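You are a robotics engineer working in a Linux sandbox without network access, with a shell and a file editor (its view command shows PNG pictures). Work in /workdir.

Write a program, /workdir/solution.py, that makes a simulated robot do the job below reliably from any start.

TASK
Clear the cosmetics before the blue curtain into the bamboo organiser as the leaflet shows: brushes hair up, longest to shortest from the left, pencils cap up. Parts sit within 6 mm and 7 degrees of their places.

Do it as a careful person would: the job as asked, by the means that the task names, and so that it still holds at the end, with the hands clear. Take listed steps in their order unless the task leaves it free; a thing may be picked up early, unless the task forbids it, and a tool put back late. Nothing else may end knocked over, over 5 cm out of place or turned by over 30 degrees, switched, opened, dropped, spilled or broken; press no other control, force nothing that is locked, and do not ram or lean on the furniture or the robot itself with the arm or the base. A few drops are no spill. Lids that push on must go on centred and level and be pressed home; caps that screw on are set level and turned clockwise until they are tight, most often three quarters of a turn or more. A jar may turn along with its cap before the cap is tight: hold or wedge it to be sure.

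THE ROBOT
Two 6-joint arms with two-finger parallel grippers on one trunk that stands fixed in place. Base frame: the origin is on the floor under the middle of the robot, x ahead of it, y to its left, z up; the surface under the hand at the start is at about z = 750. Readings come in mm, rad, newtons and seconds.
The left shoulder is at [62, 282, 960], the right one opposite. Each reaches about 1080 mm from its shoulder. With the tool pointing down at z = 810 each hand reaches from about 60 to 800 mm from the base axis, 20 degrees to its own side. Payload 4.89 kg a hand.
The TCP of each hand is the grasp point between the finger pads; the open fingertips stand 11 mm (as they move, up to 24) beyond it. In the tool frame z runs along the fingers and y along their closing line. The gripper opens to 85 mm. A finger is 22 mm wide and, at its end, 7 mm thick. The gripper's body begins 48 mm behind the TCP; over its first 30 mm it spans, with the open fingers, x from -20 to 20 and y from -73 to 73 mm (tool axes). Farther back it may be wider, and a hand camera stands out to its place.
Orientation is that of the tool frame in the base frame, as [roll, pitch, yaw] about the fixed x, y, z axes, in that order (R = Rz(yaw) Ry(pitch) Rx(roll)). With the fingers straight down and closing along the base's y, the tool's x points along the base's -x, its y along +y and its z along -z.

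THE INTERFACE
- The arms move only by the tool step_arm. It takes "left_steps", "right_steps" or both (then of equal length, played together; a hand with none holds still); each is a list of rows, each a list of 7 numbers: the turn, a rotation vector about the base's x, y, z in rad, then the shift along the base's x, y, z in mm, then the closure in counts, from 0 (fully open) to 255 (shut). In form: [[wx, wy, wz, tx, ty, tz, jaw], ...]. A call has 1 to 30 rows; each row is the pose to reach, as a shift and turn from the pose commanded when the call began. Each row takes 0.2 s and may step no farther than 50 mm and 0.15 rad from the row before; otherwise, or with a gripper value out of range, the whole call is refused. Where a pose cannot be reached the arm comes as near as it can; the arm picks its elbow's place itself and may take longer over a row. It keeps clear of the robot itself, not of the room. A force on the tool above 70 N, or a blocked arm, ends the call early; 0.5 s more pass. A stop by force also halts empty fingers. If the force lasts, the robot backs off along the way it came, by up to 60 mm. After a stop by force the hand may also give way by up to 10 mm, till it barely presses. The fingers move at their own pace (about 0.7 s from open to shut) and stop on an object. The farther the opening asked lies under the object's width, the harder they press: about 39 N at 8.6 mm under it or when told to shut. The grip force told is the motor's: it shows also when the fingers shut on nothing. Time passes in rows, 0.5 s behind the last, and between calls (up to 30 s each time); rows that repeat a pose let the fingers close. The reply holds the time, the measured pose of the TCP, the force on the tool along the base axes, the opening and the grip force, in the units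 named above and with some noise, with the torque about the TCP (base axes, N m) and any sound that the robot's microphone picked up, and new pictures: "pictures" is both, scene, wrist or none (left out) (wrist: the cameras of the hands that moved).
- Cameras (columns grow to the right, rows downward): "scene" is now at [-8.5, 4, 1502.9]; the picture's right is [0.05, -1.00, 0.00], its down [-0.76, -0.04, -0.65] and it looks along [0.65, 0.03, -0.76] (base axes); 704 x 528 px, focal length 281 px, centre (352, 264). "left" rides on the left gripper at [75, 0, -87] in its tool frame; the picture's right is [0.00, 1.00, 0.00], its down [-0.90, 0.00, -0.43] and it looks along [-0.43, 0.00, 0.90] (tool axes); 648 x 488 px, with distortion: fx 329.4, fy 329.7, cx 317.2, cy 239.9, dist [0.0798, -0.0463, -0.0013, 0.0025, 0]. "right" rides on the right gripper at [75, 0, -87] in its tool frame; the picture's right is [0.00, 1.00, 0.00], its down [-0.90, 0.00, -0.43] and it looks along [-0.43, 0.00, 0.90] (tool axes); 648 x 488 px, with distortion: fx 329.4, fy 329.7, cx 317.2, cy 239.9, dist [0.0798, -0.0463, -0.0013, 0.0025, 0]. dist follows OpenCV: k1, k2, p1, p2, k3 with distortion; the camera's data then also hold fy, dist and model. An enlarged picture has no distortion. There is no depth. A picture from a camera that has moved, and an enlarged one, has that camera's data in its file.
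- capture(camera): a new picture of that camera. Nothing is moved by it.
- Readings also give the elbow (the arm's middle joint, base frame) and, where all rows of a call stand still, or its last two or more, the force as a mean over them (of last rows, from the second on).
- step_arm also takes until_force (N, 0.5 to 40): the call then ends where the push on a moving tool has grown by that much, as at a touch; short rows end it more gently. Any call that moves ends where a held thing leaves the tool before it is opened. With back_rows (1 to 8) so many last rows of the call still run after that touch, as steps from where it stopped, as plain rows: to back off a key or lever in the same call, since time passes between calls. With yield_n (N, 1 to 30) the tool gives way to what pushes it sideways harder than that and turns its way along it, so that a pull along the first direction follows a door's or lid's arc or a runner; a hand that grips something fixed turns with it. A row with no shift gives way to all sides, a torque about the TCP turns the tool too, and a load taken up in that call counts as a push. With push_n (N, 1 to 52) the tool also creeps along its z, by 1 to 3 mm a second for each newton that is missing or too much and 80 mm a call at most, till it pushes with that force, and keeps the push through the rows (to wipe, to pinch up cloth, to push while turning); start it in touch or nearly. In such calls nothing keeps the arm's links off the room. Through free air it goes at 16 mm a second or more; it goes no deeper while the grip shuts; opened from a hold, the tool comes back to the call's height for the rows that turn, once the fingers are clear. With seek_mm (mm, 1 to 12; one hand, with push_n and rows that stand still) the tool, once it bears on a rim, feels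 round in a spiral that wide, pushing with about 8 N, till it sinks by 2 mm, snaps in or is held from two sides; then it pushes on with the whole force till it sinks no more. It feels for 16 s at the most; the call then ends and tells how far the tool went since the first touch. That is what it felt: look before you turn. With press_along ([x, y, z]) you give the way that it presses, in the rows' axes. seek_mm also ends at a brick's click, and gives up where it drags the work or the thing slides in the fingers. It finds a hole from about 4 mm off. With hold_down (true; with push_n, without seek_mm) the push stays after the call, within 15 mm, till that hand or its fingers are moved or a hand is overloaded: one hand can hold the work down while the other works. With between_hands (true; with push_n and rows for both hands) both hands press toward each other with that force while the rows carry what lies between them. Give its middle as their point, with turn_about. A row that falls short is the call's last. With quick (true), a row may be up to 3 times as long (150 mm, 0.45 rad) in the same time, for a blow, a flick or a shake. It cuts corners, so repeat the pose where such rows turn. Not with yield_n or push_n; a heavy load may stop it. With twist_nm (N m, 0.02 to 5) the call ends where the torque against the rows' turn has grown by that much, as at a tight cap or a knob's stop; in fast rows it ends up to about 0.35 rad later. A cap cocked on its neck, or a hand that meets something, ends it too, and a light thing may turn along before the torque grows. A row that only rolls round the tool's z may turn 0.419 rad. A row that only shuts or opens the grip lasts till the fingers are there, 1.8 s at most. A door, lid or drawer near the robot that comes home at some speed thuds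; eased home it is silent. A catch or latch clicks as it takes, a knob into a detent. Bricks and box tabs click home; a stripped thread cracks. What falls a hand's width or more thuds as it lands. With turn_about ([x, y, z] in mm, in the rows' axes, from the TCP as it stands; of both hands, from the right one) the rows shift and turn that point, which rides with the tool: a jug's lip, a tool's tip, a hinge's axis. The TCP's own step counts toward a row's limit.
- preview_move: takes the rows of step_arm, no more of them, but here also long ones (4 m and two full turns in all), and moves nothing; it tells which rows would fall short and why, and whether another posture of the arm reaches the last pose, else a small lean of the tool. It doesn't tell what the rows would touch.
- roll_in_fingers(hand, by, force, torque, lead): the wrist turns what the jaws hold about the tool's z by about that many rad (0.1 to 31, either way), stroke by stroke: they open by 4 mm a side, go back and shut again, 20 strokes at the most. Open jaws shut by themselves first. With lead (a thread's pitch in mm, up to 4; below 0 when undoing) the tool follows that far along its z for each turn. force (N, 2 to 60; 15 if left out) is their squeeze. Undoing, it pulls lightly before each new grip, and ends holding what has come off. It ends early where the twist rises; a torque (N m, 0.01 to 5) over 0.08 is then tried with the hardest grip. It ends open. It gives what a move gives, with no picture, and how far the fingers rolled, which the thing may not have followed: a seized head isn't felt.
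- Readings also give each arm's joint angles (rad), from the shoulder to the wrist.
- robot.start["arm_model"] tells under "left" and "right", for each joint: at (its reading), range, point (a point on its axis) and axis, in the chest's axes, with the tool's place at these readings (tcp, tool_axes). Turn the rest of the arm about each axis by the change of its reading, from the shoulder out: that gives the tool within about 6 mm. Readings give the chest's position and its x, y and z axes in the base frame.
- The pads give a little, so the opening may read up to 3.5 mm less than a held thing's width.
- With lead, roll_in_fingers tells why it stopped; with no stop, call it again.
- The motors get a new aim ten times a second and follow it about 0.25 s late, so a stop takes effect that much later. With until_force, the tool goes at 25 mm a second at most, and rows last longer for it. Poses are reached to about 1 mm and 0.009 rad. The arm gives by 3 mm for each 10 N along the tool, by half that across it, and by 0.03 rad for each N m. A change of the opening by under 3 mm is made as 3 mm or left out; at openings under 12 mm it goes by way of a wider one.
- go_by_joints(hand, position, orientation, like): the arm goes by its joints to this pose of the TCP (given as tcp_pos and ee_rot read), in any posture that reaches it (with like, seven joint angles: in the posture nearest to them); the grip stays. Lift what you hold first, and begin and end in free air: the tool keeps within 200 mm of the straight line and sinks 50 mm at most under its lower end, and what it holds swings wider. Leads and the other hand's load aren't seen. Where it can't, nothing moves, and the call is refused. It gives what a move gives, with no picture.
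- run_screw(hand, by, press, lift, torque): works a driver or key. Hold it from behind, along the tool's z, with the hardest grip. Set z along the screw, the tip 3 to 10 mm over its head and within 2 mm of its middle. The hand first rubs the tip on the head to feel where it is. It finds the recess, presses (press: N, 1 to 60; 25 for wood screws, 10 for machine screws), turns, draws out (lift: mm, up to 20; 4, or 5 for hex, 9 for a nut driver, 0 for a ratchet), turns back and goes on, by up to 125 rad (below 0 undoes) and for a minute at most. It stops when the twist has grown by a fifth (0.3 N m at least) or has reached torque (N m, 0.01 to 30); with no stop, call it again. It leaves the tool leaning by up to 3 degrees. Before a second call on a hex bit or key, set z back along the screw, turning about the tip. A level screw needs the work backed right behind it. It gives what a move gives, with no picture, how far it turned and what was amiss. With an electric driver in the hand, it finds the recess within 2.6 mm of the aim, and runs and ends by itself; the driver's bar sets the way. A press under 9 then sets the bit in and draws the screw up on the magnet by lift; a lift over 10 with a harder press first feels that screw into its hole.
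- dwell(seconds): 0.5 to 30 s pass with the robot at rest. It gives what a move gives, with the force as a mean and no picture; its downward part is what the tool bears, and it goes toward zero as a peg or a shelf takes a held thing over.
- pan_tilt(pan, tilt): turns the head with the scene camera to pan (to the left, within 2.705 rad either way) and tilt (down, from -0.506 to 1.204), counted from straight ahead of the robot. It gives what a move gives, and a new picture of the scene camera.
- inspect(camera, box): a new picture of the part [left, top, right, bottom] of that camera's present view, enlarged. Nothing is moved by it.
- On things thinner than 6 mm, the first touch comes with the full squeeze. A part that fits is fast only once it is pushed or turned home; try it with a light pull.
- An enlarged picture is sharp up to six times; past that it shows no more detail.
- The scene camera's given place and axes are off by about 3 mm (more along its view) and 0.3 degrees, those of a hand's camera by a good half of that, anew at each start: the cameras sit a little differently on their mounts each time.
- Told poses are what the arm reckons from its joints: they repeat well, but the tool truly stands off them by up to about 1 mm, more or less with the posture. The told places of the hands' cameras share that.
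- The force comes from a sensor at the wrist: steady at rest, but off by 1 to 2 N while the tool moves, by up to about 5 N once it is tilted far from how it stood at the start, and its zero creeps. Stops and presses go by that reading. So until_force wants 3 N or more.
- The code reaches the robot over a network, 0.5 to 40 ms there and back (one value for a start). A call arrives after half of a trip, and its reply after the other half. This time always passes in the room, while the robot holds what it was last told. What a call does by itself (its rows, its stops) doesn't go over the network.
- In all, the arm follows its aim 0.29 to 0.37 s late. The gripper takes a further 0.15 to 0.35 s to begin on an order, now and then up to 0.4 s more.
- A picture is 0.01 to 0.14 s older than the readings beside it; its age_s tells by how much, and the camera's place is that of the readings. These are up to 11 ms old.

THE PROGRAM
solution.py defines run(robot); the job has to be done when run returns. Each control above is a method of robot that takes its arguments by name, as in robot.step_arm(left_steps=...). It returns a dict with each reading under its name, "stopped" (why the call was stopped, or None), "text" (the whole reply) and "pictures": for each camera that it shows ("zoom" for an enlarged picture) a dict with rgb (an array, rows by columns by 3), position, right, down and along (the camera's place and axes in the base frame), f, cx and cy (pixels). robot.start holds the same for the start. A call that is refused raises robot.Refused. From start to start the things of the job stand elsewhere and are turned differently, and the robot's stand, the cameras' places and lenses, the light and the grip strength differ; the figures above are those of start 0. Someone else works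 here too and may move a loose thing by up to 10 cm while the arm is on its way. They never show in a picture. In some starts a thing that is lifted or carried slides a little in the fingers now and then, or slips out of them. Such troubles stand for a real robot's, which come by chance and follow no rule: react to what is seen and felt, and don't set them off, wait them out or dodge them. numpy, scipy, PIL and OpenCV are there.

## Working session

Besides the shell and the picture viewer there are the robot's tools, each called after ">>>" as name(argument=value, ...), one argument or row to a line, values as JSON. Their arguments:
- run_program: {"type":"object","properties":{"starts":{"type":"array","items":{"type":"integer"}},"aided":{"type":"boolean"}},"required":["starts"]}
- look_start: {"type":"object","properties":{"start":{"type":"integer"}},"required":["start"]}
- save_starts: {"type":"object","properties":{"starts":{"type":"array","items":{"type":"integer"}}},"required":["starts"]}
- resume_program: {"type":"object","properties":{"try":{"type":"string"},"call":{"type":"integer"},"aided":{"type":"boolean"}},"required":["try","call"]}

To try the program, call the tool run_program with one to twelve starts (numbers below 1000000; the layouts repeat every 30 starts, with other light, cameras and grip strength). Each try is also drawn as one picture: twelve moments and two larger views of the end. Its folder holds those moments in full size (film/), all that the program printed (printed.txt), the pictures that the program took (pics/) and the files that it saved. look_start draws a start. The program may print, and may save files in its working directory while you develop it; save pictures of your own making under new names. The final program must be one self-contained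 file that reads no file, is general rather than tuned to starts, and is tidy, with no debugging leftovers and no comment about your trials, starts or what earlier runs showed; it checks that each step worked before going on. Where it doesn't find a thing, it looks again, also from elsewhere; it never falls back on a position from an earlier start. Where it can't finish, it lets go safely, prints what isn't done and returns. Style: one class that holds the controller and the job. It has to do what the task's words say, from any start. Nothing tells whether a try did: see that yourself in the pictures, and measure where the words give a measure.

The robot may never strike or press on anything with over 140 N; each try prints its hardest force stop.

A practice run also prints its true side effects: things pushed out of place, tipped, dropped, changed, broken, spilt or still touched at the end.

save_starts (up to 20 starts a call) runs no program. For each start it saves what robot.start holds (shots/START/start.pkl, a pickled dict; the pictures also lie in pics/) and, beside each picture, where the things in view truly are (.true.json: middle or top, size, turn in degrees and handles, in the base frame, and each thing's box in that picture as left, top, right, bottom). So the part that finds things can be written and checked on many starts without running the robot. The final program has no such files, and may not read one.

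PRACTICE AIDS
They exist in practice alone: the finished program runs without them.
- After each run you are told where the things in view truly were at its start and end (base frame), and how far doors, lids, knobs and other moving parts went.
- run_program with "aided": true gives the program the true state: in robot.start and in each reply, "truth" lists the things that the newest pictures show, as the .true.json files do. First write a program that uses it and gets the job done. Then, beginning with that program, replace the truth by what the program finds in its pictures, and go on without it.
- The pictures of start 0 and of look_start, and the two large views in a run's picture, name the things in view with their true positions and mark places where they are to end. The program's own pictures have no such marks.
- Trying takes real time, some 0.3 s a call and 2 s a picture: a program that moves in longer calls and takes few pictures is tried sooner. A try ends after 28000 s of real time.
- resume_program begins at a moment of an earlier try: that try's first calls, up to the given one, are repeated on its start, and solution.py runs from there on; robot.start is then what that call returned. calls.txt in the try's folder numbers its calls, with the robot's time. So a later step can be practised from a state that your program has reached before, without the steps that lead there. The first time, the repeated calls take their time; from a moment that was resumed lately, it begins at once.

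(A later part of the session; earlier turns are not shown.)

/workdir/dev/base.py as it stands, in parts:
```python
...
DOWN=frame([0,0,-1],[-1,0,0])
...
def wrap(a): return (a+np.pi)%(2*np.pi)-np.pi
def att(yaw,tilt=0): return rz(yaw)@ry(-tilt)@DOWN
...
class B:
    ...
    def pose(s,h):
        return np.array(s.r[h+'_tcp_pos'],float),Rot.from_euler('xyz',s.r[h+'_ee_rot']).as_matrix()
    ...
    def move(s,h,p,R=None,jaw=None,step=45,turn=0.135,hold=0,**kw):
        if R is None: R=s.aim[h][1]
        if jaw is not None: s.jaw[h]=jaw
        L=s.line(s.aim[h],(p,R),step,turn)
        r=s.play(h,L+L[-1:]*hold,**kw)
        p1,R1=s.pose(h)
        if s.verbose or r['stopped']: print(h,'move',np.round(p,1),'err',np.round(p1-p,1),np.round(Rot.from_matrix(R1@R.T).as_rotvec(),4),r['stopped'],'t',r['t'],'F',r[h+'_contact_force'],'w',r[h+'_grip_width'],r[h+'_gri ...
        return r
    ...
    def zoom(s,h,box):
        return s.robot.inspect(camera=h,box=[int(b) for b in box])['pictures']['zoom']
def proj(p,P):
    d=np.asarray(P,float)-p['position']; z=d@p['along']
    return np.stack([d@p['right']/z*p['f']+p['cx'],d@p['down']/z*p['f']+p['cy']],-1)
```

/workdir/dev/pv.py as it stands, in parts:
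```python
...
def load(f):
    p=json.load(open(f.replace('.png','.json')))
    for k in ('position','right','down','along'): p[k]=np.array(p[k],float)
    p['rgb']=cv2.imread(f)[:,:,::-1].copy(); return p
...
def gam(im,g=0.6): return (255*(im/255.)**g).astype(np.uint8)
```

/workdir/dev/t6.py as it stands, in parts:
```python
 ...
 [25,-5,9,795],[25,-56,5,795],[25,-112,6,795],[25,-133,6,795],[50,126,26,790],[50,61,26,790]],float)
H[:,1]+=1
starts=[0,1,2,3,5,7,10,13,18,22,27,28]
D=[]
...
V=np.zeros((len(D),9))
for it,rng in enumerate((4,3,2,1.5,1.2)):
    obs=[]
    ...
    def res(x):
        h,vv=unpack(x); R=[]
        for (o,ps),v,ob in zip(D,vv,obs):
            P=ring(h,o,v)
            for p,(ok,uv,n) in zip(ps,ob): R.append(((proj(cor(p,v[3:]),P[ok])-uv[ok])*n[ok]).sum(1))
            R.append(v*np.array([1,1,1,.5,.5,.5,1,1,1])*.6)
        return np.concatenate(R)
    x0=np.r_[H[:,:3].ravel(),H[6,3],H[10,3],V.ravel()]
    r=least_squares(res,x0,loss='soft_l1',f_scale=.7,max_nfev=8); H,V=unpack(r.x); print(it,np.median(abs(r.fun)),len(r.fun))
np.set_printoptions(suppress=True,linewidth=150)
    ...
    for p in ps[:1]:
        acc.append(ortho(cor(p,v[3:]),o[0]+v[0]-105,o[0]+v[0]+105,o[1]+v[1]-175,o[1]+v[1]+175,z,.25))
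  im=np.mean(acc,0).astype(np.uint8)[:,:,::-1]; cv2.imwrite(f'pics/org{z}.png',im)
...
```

View /workdir/pics/a.png

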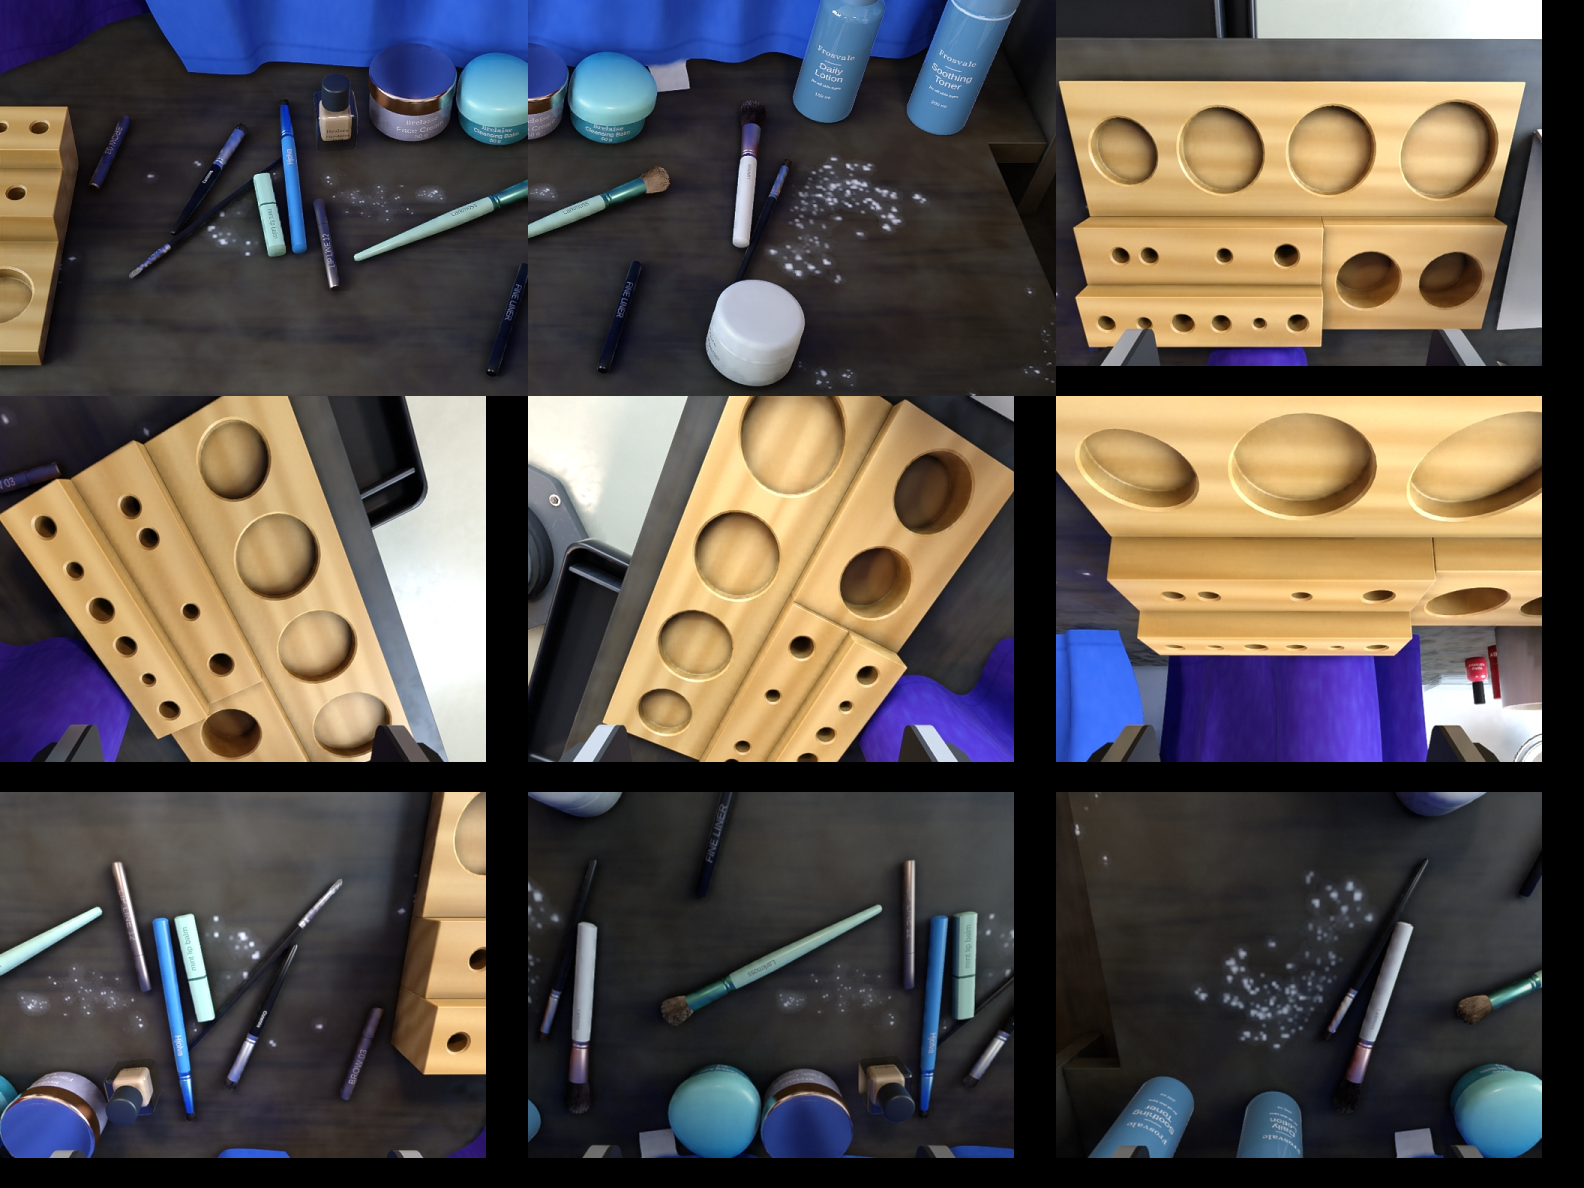

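```bash
cd /workdir; python3 - <<'E'
s=open('dev/t6.py').read()
s=s.replace("        return np.concatenate(R)","        R+= [vv.mean(0)*3]*30\n        return np.concatenate(R)")
s=s.replace("max_nfev=8","max_nfev=15").replace("(4,3,2,1.5,1.2)","(4,4,3,2,1.5,1.2)")
s=s.replace("o[0]+v[0]-105,o[0]+v[0]+105,o[1]+v[1]-175,o[1]+v[1]+175,z,.25))","o[0]+v[0]-105,o[0]+v[0]+105,o[1]+v[1]-175,o[1]+v[1]+175,z,.25)[:839,:1399])")
s=s.replace("H[:,1]+=1\n","H=np.array([[77,4.3,7.9,815],[77,-26.6,4.6,815],[77,-57.6,7.3,815],[77,-88.6,8.5,815],[77,-119.6,5.3,815],[77,-150.6,6.5,815],[26,-4.8,9.4,795],[26,-54.8,5.8,795],[26,-114.8,6.5,795],[26,-137.8,6.5,795],[51,134,26.4,789],[51,64.2,26.8,789]])\n")
open('dev/t6.py','w').write(s)
E
rm pics/a.png; python3 dev/t6.py
```

```text
0 0.2928834969119226 7613
1 0.22628254450373317 7543
2 0.21403073776218662 7539
3 0.19894130776665908 7501
4 0.20056108022189756 7438
5 0.19693177335086526 7457
[[  76.94    4.      7.82  815.  ]
 [  76.88  -26.96    4.62  815.  ]
 [  76.98  -57.94    7.24  815.  ]
 [  76.98  -88.94    8.46  815.  ]
 [  76.95 -119.92    5.26  815.  ]
 [  76.94 -150.92    6.51  815.  ]
 [  26.09   -5.      9.42  794.91]
 [  26.05  -54.96    5.81  794.91]
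 [  26.15 -114.93    6.46  794.91]
 [  26.12 -137.95    6.49  794.91]
 [  51.85  133.82   26.17  789.11]
 [  51.92   63.89   26.66  789.11]]
[[-1.09 -0.29  0.8  -1.83 -0.17  1.02 -0.26  0.56 -0.34]
 [ 0.52 -0.13 -0.91  0.96  1.29 -2.16  0.14  0.13  1.27]
 [ 0.94 -1.17 -0.03 -1.83  0.55  0.72 -0.26  0.51 -0.34]
 [ 1.04  0.07  0.29  1.02 -0.24 -5.15 -0.08  0.1  -0.64]
 [-0.02  1.27  1.5   0.61  0.5  -0.99  0.35  0.33 -1.49]
 [-1.03  0.07 -1.55  0.22 -0.26  0.61  0.53 -0.21  2.03]
 [ 1.72 -0.92  1.26 -1.27  0.36 -0.81  0.48 -0.02 -1.49]
 [-0.63  0.14 -0.35  0.28 -0.42  0.32 -0.05 -0.49  0.13]
 [-0.64  0.35 -0.64  0.98 -0.35  0.32  0.76 -0.09  0.6 ]
 [ 0.33  0.7  -0.22  1.47  2.11  1.13 -0.22  0.34  0.29]
 [-0.31 -0.11  0.13 -0.7  -1.71  2.87  0.04  0.49 -0.32]
 [-0.81  0.01 -0.38  0.85 -1.67  0.97 -0.29 -0.35  0.58]]
[ 0.   -0.   -0.01  0.06 -0.   -0.1   0.1   0.11  0.02] [0.87 0.62 0.84 1.12 1.04 1.94 0.34 0.33 0.99]
```

View /workdir/pics/a.png

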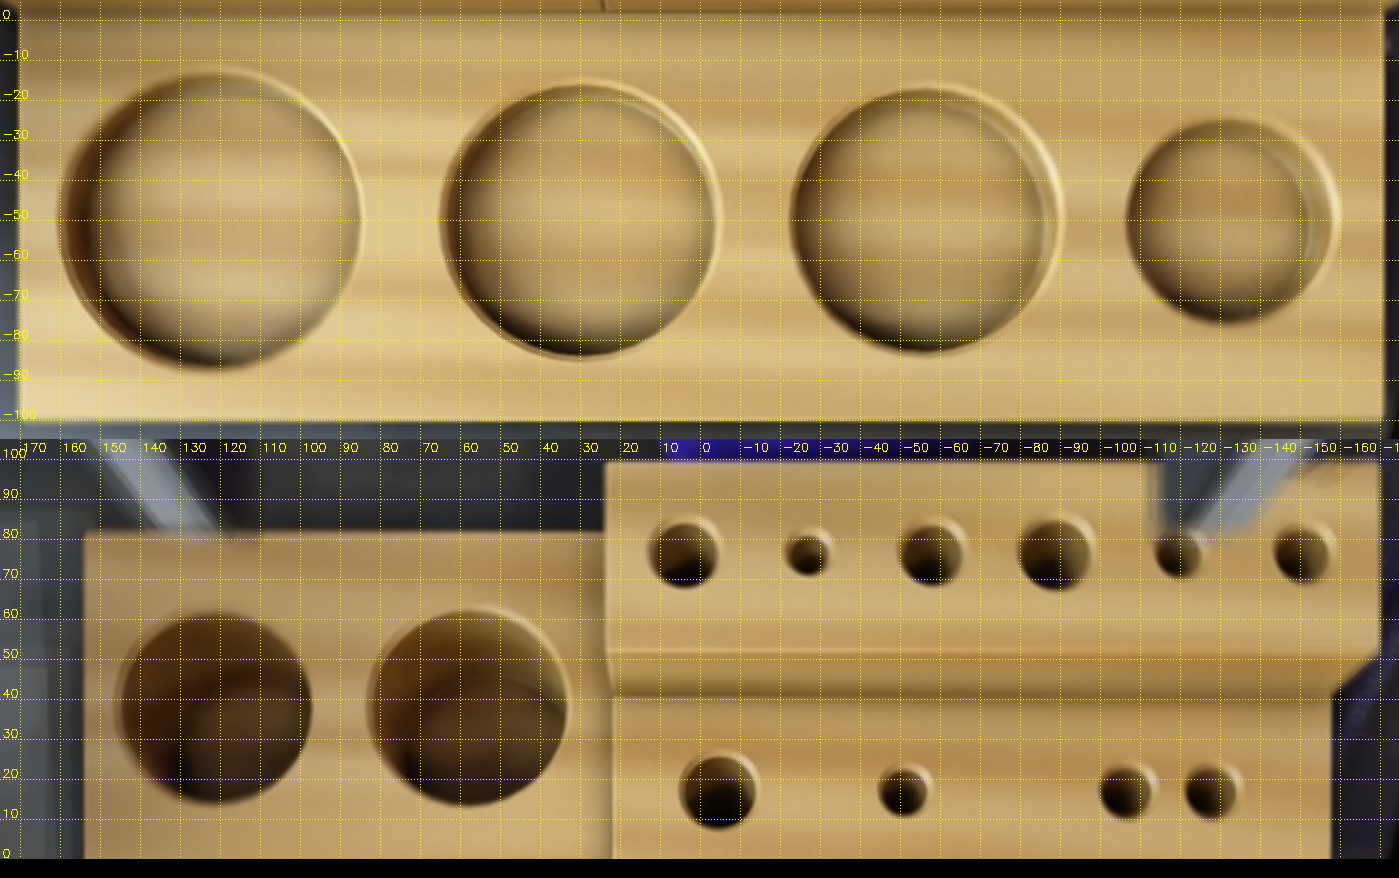

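```bash
cd /workdir
cat >> dev/pv.py <<'E'
def truth(s):
    d={}
    for c in ('scene','left','right'):
        for t in json.load(open(f'/workdir/shots/{s%30}/pics/000_{c}.true.json'))['things']: d[t['name']]=t
    o=np.array(d['bamboo organiser']['centre']); 
    return d
OFF={'powder brush':180,'eyeliner brush':180,'eyebrow brush':90,'blush brush':180,'lip brush':180,'lip balm':180,'eyeliner pen':180,'eyebrow pencil':90,'lip liner':180}
def strip(p,c,a,L,W,res,z):
    d=np.array([np.cos(a),np.sin(a),0]); n=np.array([-d[1],d[0],0])
    U,V=np.meshgrid(np.arange(-L,L,res),np.arange(W,-W,-res))
    P=np.array([c[0],c[1],z])+U[...,None]*d+V[...,None]*n
    uv=(proj(p,P)-.5).astype(np.float32)
    return cv2.remap(p['rgb'],uv[...,0],uv[...,1],cv2.INTER_CUBIC)
E
cat dev/base.py > solution.py; cat >> solution.py <<'E'
OFF={'powder brush':180,'eyeliner brush':180,'eyebrow brush':90,'blush brush':180,'lip brush':180,'lip balm':180,'eyeliner pen':180,'eyebrow pencil':90,'lip liner':180}
def run(robot):
    b=B(robot)
    T={t['name']:t for t in robot.start['truth']}
    T['short brush']=dict(centre=[738,52,754],yaw=160); OFF['short brush']=180
    o=np.array(T['bamboo organiser']['centre']); o[2]=0
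    park={'right':[400,-560,1100],'left':[400,540,1120]}
    b.move('right',park['right'],DOWN)
    h='left'
    for n in sorted(OFF,key=lambda n:-T[n]['centre'][1]):
        c=np.array(T[n]['centre']); a=np.radians(T[n]['yaw']+OFF[n])
        if c[1]<-100 and h=='left':
            b.move(h,park[h],DOWN); h='right'
        yaw=wrap(2*(a-np.pi/2))/2
        R=att(yaw)
        b.move(h,c+[0,0,175]-R[:,0]*50,R,hold=1)
        w=65 if 'brush' in n else 54
        print(n)
        b.zoom(h,[317-w*2,112-w*1.5,317+w*2,112+w*1.5] if 'brush' in n else [317-72,112-54,317+72,112+54])
E
```

```text
(no output)
```

>>> run_program(
  starts=[1],
  aided=true,
)

```text
start 1: the program ran to its end; ended at 29 s after 22 calls; force stops 0; side effects: none; picture: runs/010_start1/film.png
truly, at the start (base frame, mm): bamboo organiser middle [662.0, 315.0, 783.0], turned -90.0 degrees; face cream jar middle [799.0, -134.0, 770.0], turned -60.0 degrees; cleansing balm jar middle [574.0, -22.0, 767.0], turned -168.0 degrees; face powder jar middle [776.0, -266.0, 769.0], turned -100.0 degrees; foundation bottle middle [792.0, -68.0, 777.0], turned -84.0 degrees; toner bottle middle [839.0, -497.0, 827.0], turned 159.0 degrees; lotion pump bottle middle [693.0, -409.0, 822.0], turned -4.0 degrees; lip balm middle [822.0, 112.0, 757.0], turned -147.0 degrees; eyeliner pen middle [677.0, -213.0, 754.0], turned -47.0 degrees; eyebrow pencil middle [732.0, 112.0, 755.0], turned 58.0 degrees; lip liner middle [671.0, -60.0, 754.0], turned -173.0 degrees; powder brush middle [718.0, -151.0, 757.0], turned 120.0 degrees; eyeliner brush middle [704.0, 33.0, 753.0], turned -37.0 degrees; eyebrow brush middle [749.0, -31.0, 756.0], turned -85.0 degrees; blush brush middle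 [781.0, -329.0, 757.0], turned 160.0 degrees; lip brush middle [644.0, -305.0, 753.0], turned 160.0 degrees
truly, at the end (base frame, mm): bamboo organiser middle [662.0, 315.0, 783.0], turned -90.0 degrees; face cream jar middle [799.0, -134.0, 770.0], turned -60.0 degrees; cleansing balm jar middle [574.0, -22.0, 767.0], turned -168.0 degrees; face powder jar middle [776.0, -266.0, 769.0], turned -100.0 degrees; foundation bottle middle [792.0, -68.0, 777.0], turned -84.0 degrees; toner bottle middle [839.0, -497.0, 827.0], turned 159.0 degrees; lotion pump bottle middle [693.0, -409.0, 822.0], turned -4.0 degrees; lip balm middle [822.0, 112.0, 757.0], turned -147.0 degrees; eyeliner pen middle [677.0, -213.0, 754.0], turned -47.0 degrees; eyebrow pencil middle [732.0, 112.0, 755.0], turned 58.0 degrees; lip liner middle [671.0, -60.0, 754.0], turned -173.0 degrees; powder brush middle [718.0, -151.0, 757.0], turned 120.0 degrees; eyeliner brush middle [704.0, 33.0, 753.0], turned -37.0 degrees; eyebrow brush middle [749.0, -31.0, 756.0], turned -85.0 degrees; blush brush middle [781.0, -329.0, 757.0], turned 160.0 degrees; lip brush middle [644.0, -305.0, 753.0], turned 160.0 degrees
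lip balm
eyebrow pencil
short brush
eyeliner brush
eyebrow brush
lip liner
powder brush
eyeliner pen
lip brush
blush brush
```

```bash
cd /workdir; cat > dev/t7.py <<'E'
import sys; sys.path+=['.','dev']
from pv import *; from mont import mont
T=truth(1); T['short brush']=dict(centre=[738,52,754],yaw=160); OFF['short brush']=180
names=sorted(OFF,key=lambda n:-T[n]['centre'][1])
ims=[]
for n,f in zip(names,sorted(glob.glob('runs/010_start1/pics/*zoom.png'))):
    p=load(f); t=T[n]; res=.125
    im=gam(strip(p,t['centre'],np.radians(t['yaw']+OFF[n]),95,11 if n[:2] in('po','bl') else 8,res,t['centre'][2]),.55)[:,:,::-1].copy()
    for u in range(-90,91,10):
        c=int((u+95)/res); im[:8,c]=(0,255,255); im[-8:,c]=(0,255,255); cv2.putText(im,str(u),(c+2,12),0,.4,(0,255,255))
    cv2.putText(im,n,(2,40),0,.5,(0,255,255)); im[-1]=255
    ims.append(im)
cv2.imwrite('pics/a.png',np.vstack(ims))
E
rm pics/a.png; python3 dev/t7.py
```

```text
(no output)
```

View /workdir/pics/a.png

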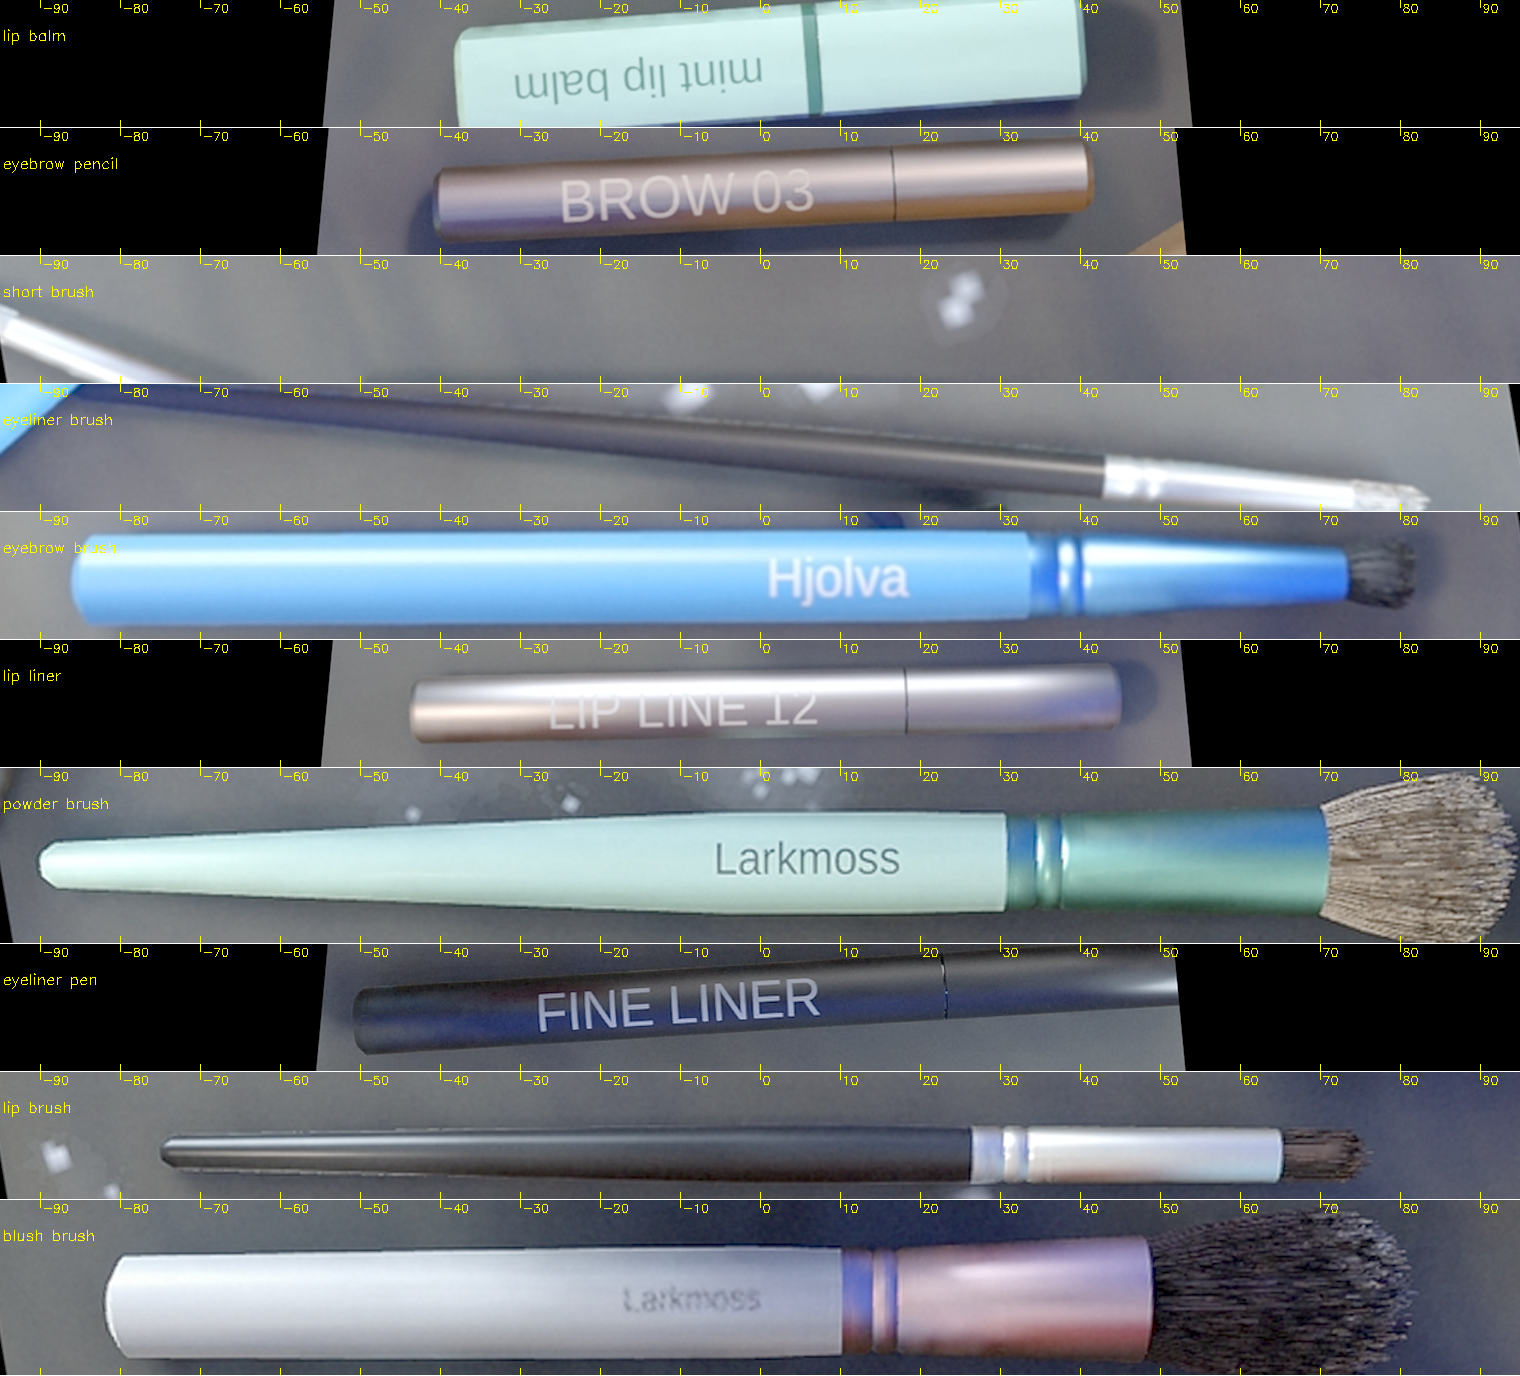

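```bash
cd /workdir
cat dev/base.py > solution.py; cat >> solution.py <<'E'
OFF={'powder brush':180,'eyeliner brush':180,'eyebrow brush':90,'blush brush':180,'lip brush':180,'lip balm':180,'eyeliner pen':180,'eyebrow pencil':90,'lip liner':180}
def jaw(w): return float(np.interp(w,[0,5.5,12,18.8,34.8,52,68.8,85],[255,238,220,199,150,100,50,0]))
def run(robot):
    b=B(robot); b.verbose=True
    T={t['name']:t for t in robot.start['truth']}
    o=np.array(T['bamboo organiser']['centre']); o[2]=0
    b.move('right',[400,-560,1100],DOWN)
    h='left'
    for w,tilt in ((12,0),(85,0),(50,0),(20,0),(12,-.52)):
        R=att(0,tilt); c=o+[-80,-230,750]
        b.move(h,c-R[:,2]*24+[0,0,25],R,jaw=jaw(w),hold=3)
        b.move(h,c-R[:,2]*(11 if w==85 else 21 if w==50 else 24)+[0,0,4-11*np.sin(tilt)],R,hold=2)
        for k in range(6):
            r=b.move(h,b.aim[h][0]-[0,0,1.2],R,hold=2)
            if abs(r['left_contact_force'][2])>8: break
        b.move(h,c-R[:,2]*24+[0,0,25],R)
    for n,L,s,rr,hole in (('eyeliner brush',172,85,2.9,(77,-27,816)),('eyebrow pencil',82,60,4.7,(26,-115,796)),('eyeliner pen',103,65,4.2,(26,-55,796))):
        t=T[n]; a=np.radians(t['yaw']+OFF[n]); d=np.array([np.cos(a),np.sin(a),0])
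        g=np.array(t['centre'])+d*(s-L/2); g[2]=750+rr
        th=.52
        R=att(a,-th)
        depth=24+11*np.tan(th)+.5/np.cos(th)-rr/np.cos(th)   # tool z of the stick axis at x=0
        xg=6.
        gt=np.array([-xg,0,0.]); 
        # lowest corner at table
        corner=np.array([-11,0,24.]); 
        p=g.copy(); p[2]=750.7; p=p-R@corner
        b.move(h,b.aim[h][0]*[1,1,0]+[0,0,900]); b.move(h,p*[1,1,0]+[0,0,900],R,jaw=jaw(2*rr+10))
        b.move(h,p+[0,0,40],R,pictures='wrist')
        b.move(h,p+[0,0,5],R); b.move(h,p,R,step=2,hold=1)
        b.move(h,p,R,jaw=255); b.move(h,p,R,hold=1)
        p1,R1=b.pose(h); gl=R1.T@(g-p1); dl=R1.T@d
        r=b.move(h,p+[0,0,100],R,pictures='wrist')
        def rep(r):
            p1,R1=b.pose(h)
            for t in r.get('truth',[]):
                if t['name']==n: print('   in hand',np.round(R1.T@(np.array(t['centre'])-p1),1),'expected',np.round(gl+dl*(L/2-s),1),t['centre'],t['tilt'])
        rep(r)
        R2=att(0,np.pi/2-th); tipl=gl-dl*s
        H=o+hole
        b.move(h,H+[-60,0,60]-R2@tipl,R2)
        r=b.move(h,H+[0,0,5]-R2@tipl,R2,hold=2,pictures='both'); rep(r)
        b.zoom(h,[217,0,417,150])
        b.move(h,H+[0,0,-6]-R2@tipl,R2,step=1.5,until_force=4)
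        r=b.move(h,H*[1,1,0]+[0,0,760]-R2@tipl,R2,step=5,until_force=4)
        r=b.move(h,H*[1,1,0]+[0,0,748]-R2@tipl,R2,step=1,until_force=3,pictures='wrist'); rep(r)
        print('tip z',(b.pose(h)[0]+b.pose(h)[1]@tipl).round(1))
        b.move(h,b.aim[h][0],jaw=jaw(2*rr+8)); r=b.move(h,b.aim[h][0]+[-40,0,20],pictures='wrist'); rep(r)
        b.move(h,b.aim[h][0]+[-40,0,100])
E
```

```text
(no output)
```

>>> run_program(
  starts=[0],
  aided=true,
)

```text
start 0: the program ran to its end; ended at 150 s after 99 calls; force stops 3, the hardest at 70 N; side effects: none; picture: runs/011_start0/film.png
truly, at the start (base frame, mm): bamboo organiser middle [562.0, 365.0, 783.0], turned -90.0 degrees; face cream jar middle [696.0, -70.0, 770.0], turned -70.0 degrees; cleansing balm jar middle [698.0, -144.0, 767.0], turned -90.0 degrees; face powder jar middle [676.0, -216.0, 769.0], turned -100.0 degrees; foundation bottle middle [692.0, -18.0, 777.0], turned -84.0 degrees; toner bottle middle [516.0, -398.0, 827.0], turned 160.0 degrees; lotion pump bottle middle [722.0, -418.0, 822.0], turned 101.0 degrees; lip balm middle [599.0, 35.0, 757.0], turned -174.0 degrees; eyeliner pen middle [518.0, -132.0, 754.0], turned -31.0 degrees; eyebrow pencil middle [634.0, 165.0, 755.0], turned 65.0 degrees; lip liner middle [527.0, -12.0, 754.0], turned 178.0 degrees; powder brush middle [601.0, -117.0, 757.0], turned 91.0 degrees; eyeliner brush middle [604.0, 83.0, 753.0], turned -37.0 degrees; eyebrow brush middle [649.0, 19.0, 756.0], turned -85.0 degrees; blush brush middle [665.0, -321.0, 757.0], turned 165.0 degrees; lip brush middle [595.0, -267.0, 753.0], turned 153.0 degrees
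truly, at the end (base frame, mm): bamboo organiser middle [562.0, 366.0, 783.0], turned -90.0 degrees; face cream jar middle [696.0, -70.0, 770.0], turned -70.0 degrees; cleansing balm jar middle [698.0, -144.0, 767.0], turned -90.0 degrees; face powder jar middle [676.0, -216.0, 769.0], turned -100.0 degrees; foundation bottle middle [692.0, -18.0, 777.0], turned -84.0 degrees; toner bottle middle [516.0, -398.0, 827.0], turned 160.0 degrees; lotion pump bottle middle [722.0, -418.0, 822.0], turned 101.0 degrees; lip balm middle [599.0, 35.0, 757.0], turned -174.0 degrees; eyeliner pen middle [518.0, -132.0, 754.0], turned -31.0 degrees; eyebrow pencil middle [634.0, 165.0, 755.0], turned 65.0 degrees; lip liner middle [527.0, -12.0, 754.0], turned 178.0 degrees; powder brush middle [601.0, -117.0, 757.0], turned 91.0 degrees; eyeliner brush middle [637.0, 334.0, 842.0], turned 180.0 degrees; eyebrow brush middle [649.0, 19.0, 756.0], turned 20.0 degrees; blush brush middle [665.0, -321.0, 757.0], turned 165.0 degrees; lip brush middle [595.0, -267.0, 753.0], turned 153.0 degrees
.9] expected [-3.2  2.2 50.2] [634.0, 165.0, 755.0] 90
left move [462.  247.4 931.1] err [ 0.5  0.1 -0.7] [-0.0028  0.0018  0.0077] None t 121.5 F [-1.0, -1.1, -0.7] w 16.7 0.0
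left move [462.  247.4 900. ] err [0.3 0.1 0.3] [-0.0018  0.0018  0.0095] None t 122.3 F [-1.0, -0.6, 0.5] w 16.7 0.0
left move [ 504.4 -123.8  900. ] err [-2.4 29.3 -0.4] [ 0.1111 -0.0939 -0.1689] None t 126.7 F [-0.7, 0.0, 0.5] w 16.7 0.1
left move [ 504.4 -123.8  817. ] err [-2.5 30.4 -0.2] [ 0.1097 -0.0955 -0.1707] None t 127.7 F [-0.6, -0.2, 0.4] w 16.7 0.2
left move [ 504.4 -123.8  782. ] err [-1.8 29.8 -0.1] [ 0.1097 -0.0955 -0.1707] None t 128.6 F [-0.2, -0.5, 0.6] w 16.7 0.2
left move [ 504.4 -123.8  777. ] err [-2.1 30.   0.9] [ 0.107  -0.096  -0.1716] None t 130.0 F [-0.8, 0.2, 3.7] w 16.7 0.1
left move [ 504.4 -123.8  777. ] err [-2.2 29.9 -0.2] [ 0.107  -0.096  -0.1716] None t 131.2 F [-0.5, -0.2, 0.5] w 0.0 31.4
left move [ 504.4 -123.8  777. ] err [-2.3 30.  -0.4] [ 0.107  -0.096  -0.1716] None t 132.2 F [-0.6, -0.4, 0.4] w 0.0 31.6
left move [ 504.4 -123.8  877. ] err [-2.1 29.9 -0.4] [ 0.107  -0.096  -0.1716] None t 133.4 F [-0.5, -0.5, -0.1] w 0.0 31.2
   in hand [-28.9  35.8 120.9] expected [21.9 21.5 35.7] [518.0, -132.0, 754.0] 90
left move [505.9 297.1 943.4] err [-1.9 30.1  0.2] [ 0.171   0.0227 -0.1439] None t 138.1 F [-1.0, -1.1, -0.5] w 0.0 31.5
left move [565.9 297.1 888.4] err [-2.3 30.  -0.5] [ 0.17    0.0232 -0.1426] None t 139.5 F [-1.1, -0.6, 0.1] w 0.0 31.7
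   in hand [  35.4 -476.7   47.4] expected [21.9 21.5 35.7] [518.0, -132.0, 754.0] 90
left move [565.9 297.1 877.4] err [-2.3 30.1 -0.3] [ 0.1693  0.0213 -0.1424] None t 141.7 F [-1.3, -0.4, 0.6] w 0.0 31.9
left move [565.9 297.1 847.4] err [-1.8 30.2 -0.2] [ 0.17    0.0233 -0.1416] None t 143.6 F [-0.8, -1.1, 0.1] w 0.0 31.6
left move [565.9 297.1 835.4] err [-2.  30.1 -0.7] [ 0.17    0.0233 -0.1416] None t 146.6 F [-0.9, -0.6, 0.0] w 0.0 31.4
   in hand [  -8.8 -468.    19.1] expected [21.9 21.5 35.7] [518.0, -132.0, 754.0] 90
tip z [586.6 351.6 749.9]
left move [565.9 297.1 835.4] err [-1.9 30.1 -0.6] [ 0.17    0.0233 -0.1416] None t 147.8 F [-0.8, -0.6, 0.2] w 15.9 0.1
left move [525.9 297.1 855.4] err [-2.5 30.   0.2] [ 0.1703  0.0211 -0.1407] None t 148.6 F [-0.9, -0.6, -0.6] w 15.9 0.1
   in hand [ -11.4 -465.7   64. ] expected [21.9 21.5 35.7] [518.0, -132.0, 754.0] 90
left move [485.9 297.1 955.4] err [-0.1 30.1 -6.4] [ 0.1683  0.0217 -0.1422] None t 149.8 F [-0.3, -0.6, -0.4] w 15.9 0.1
```

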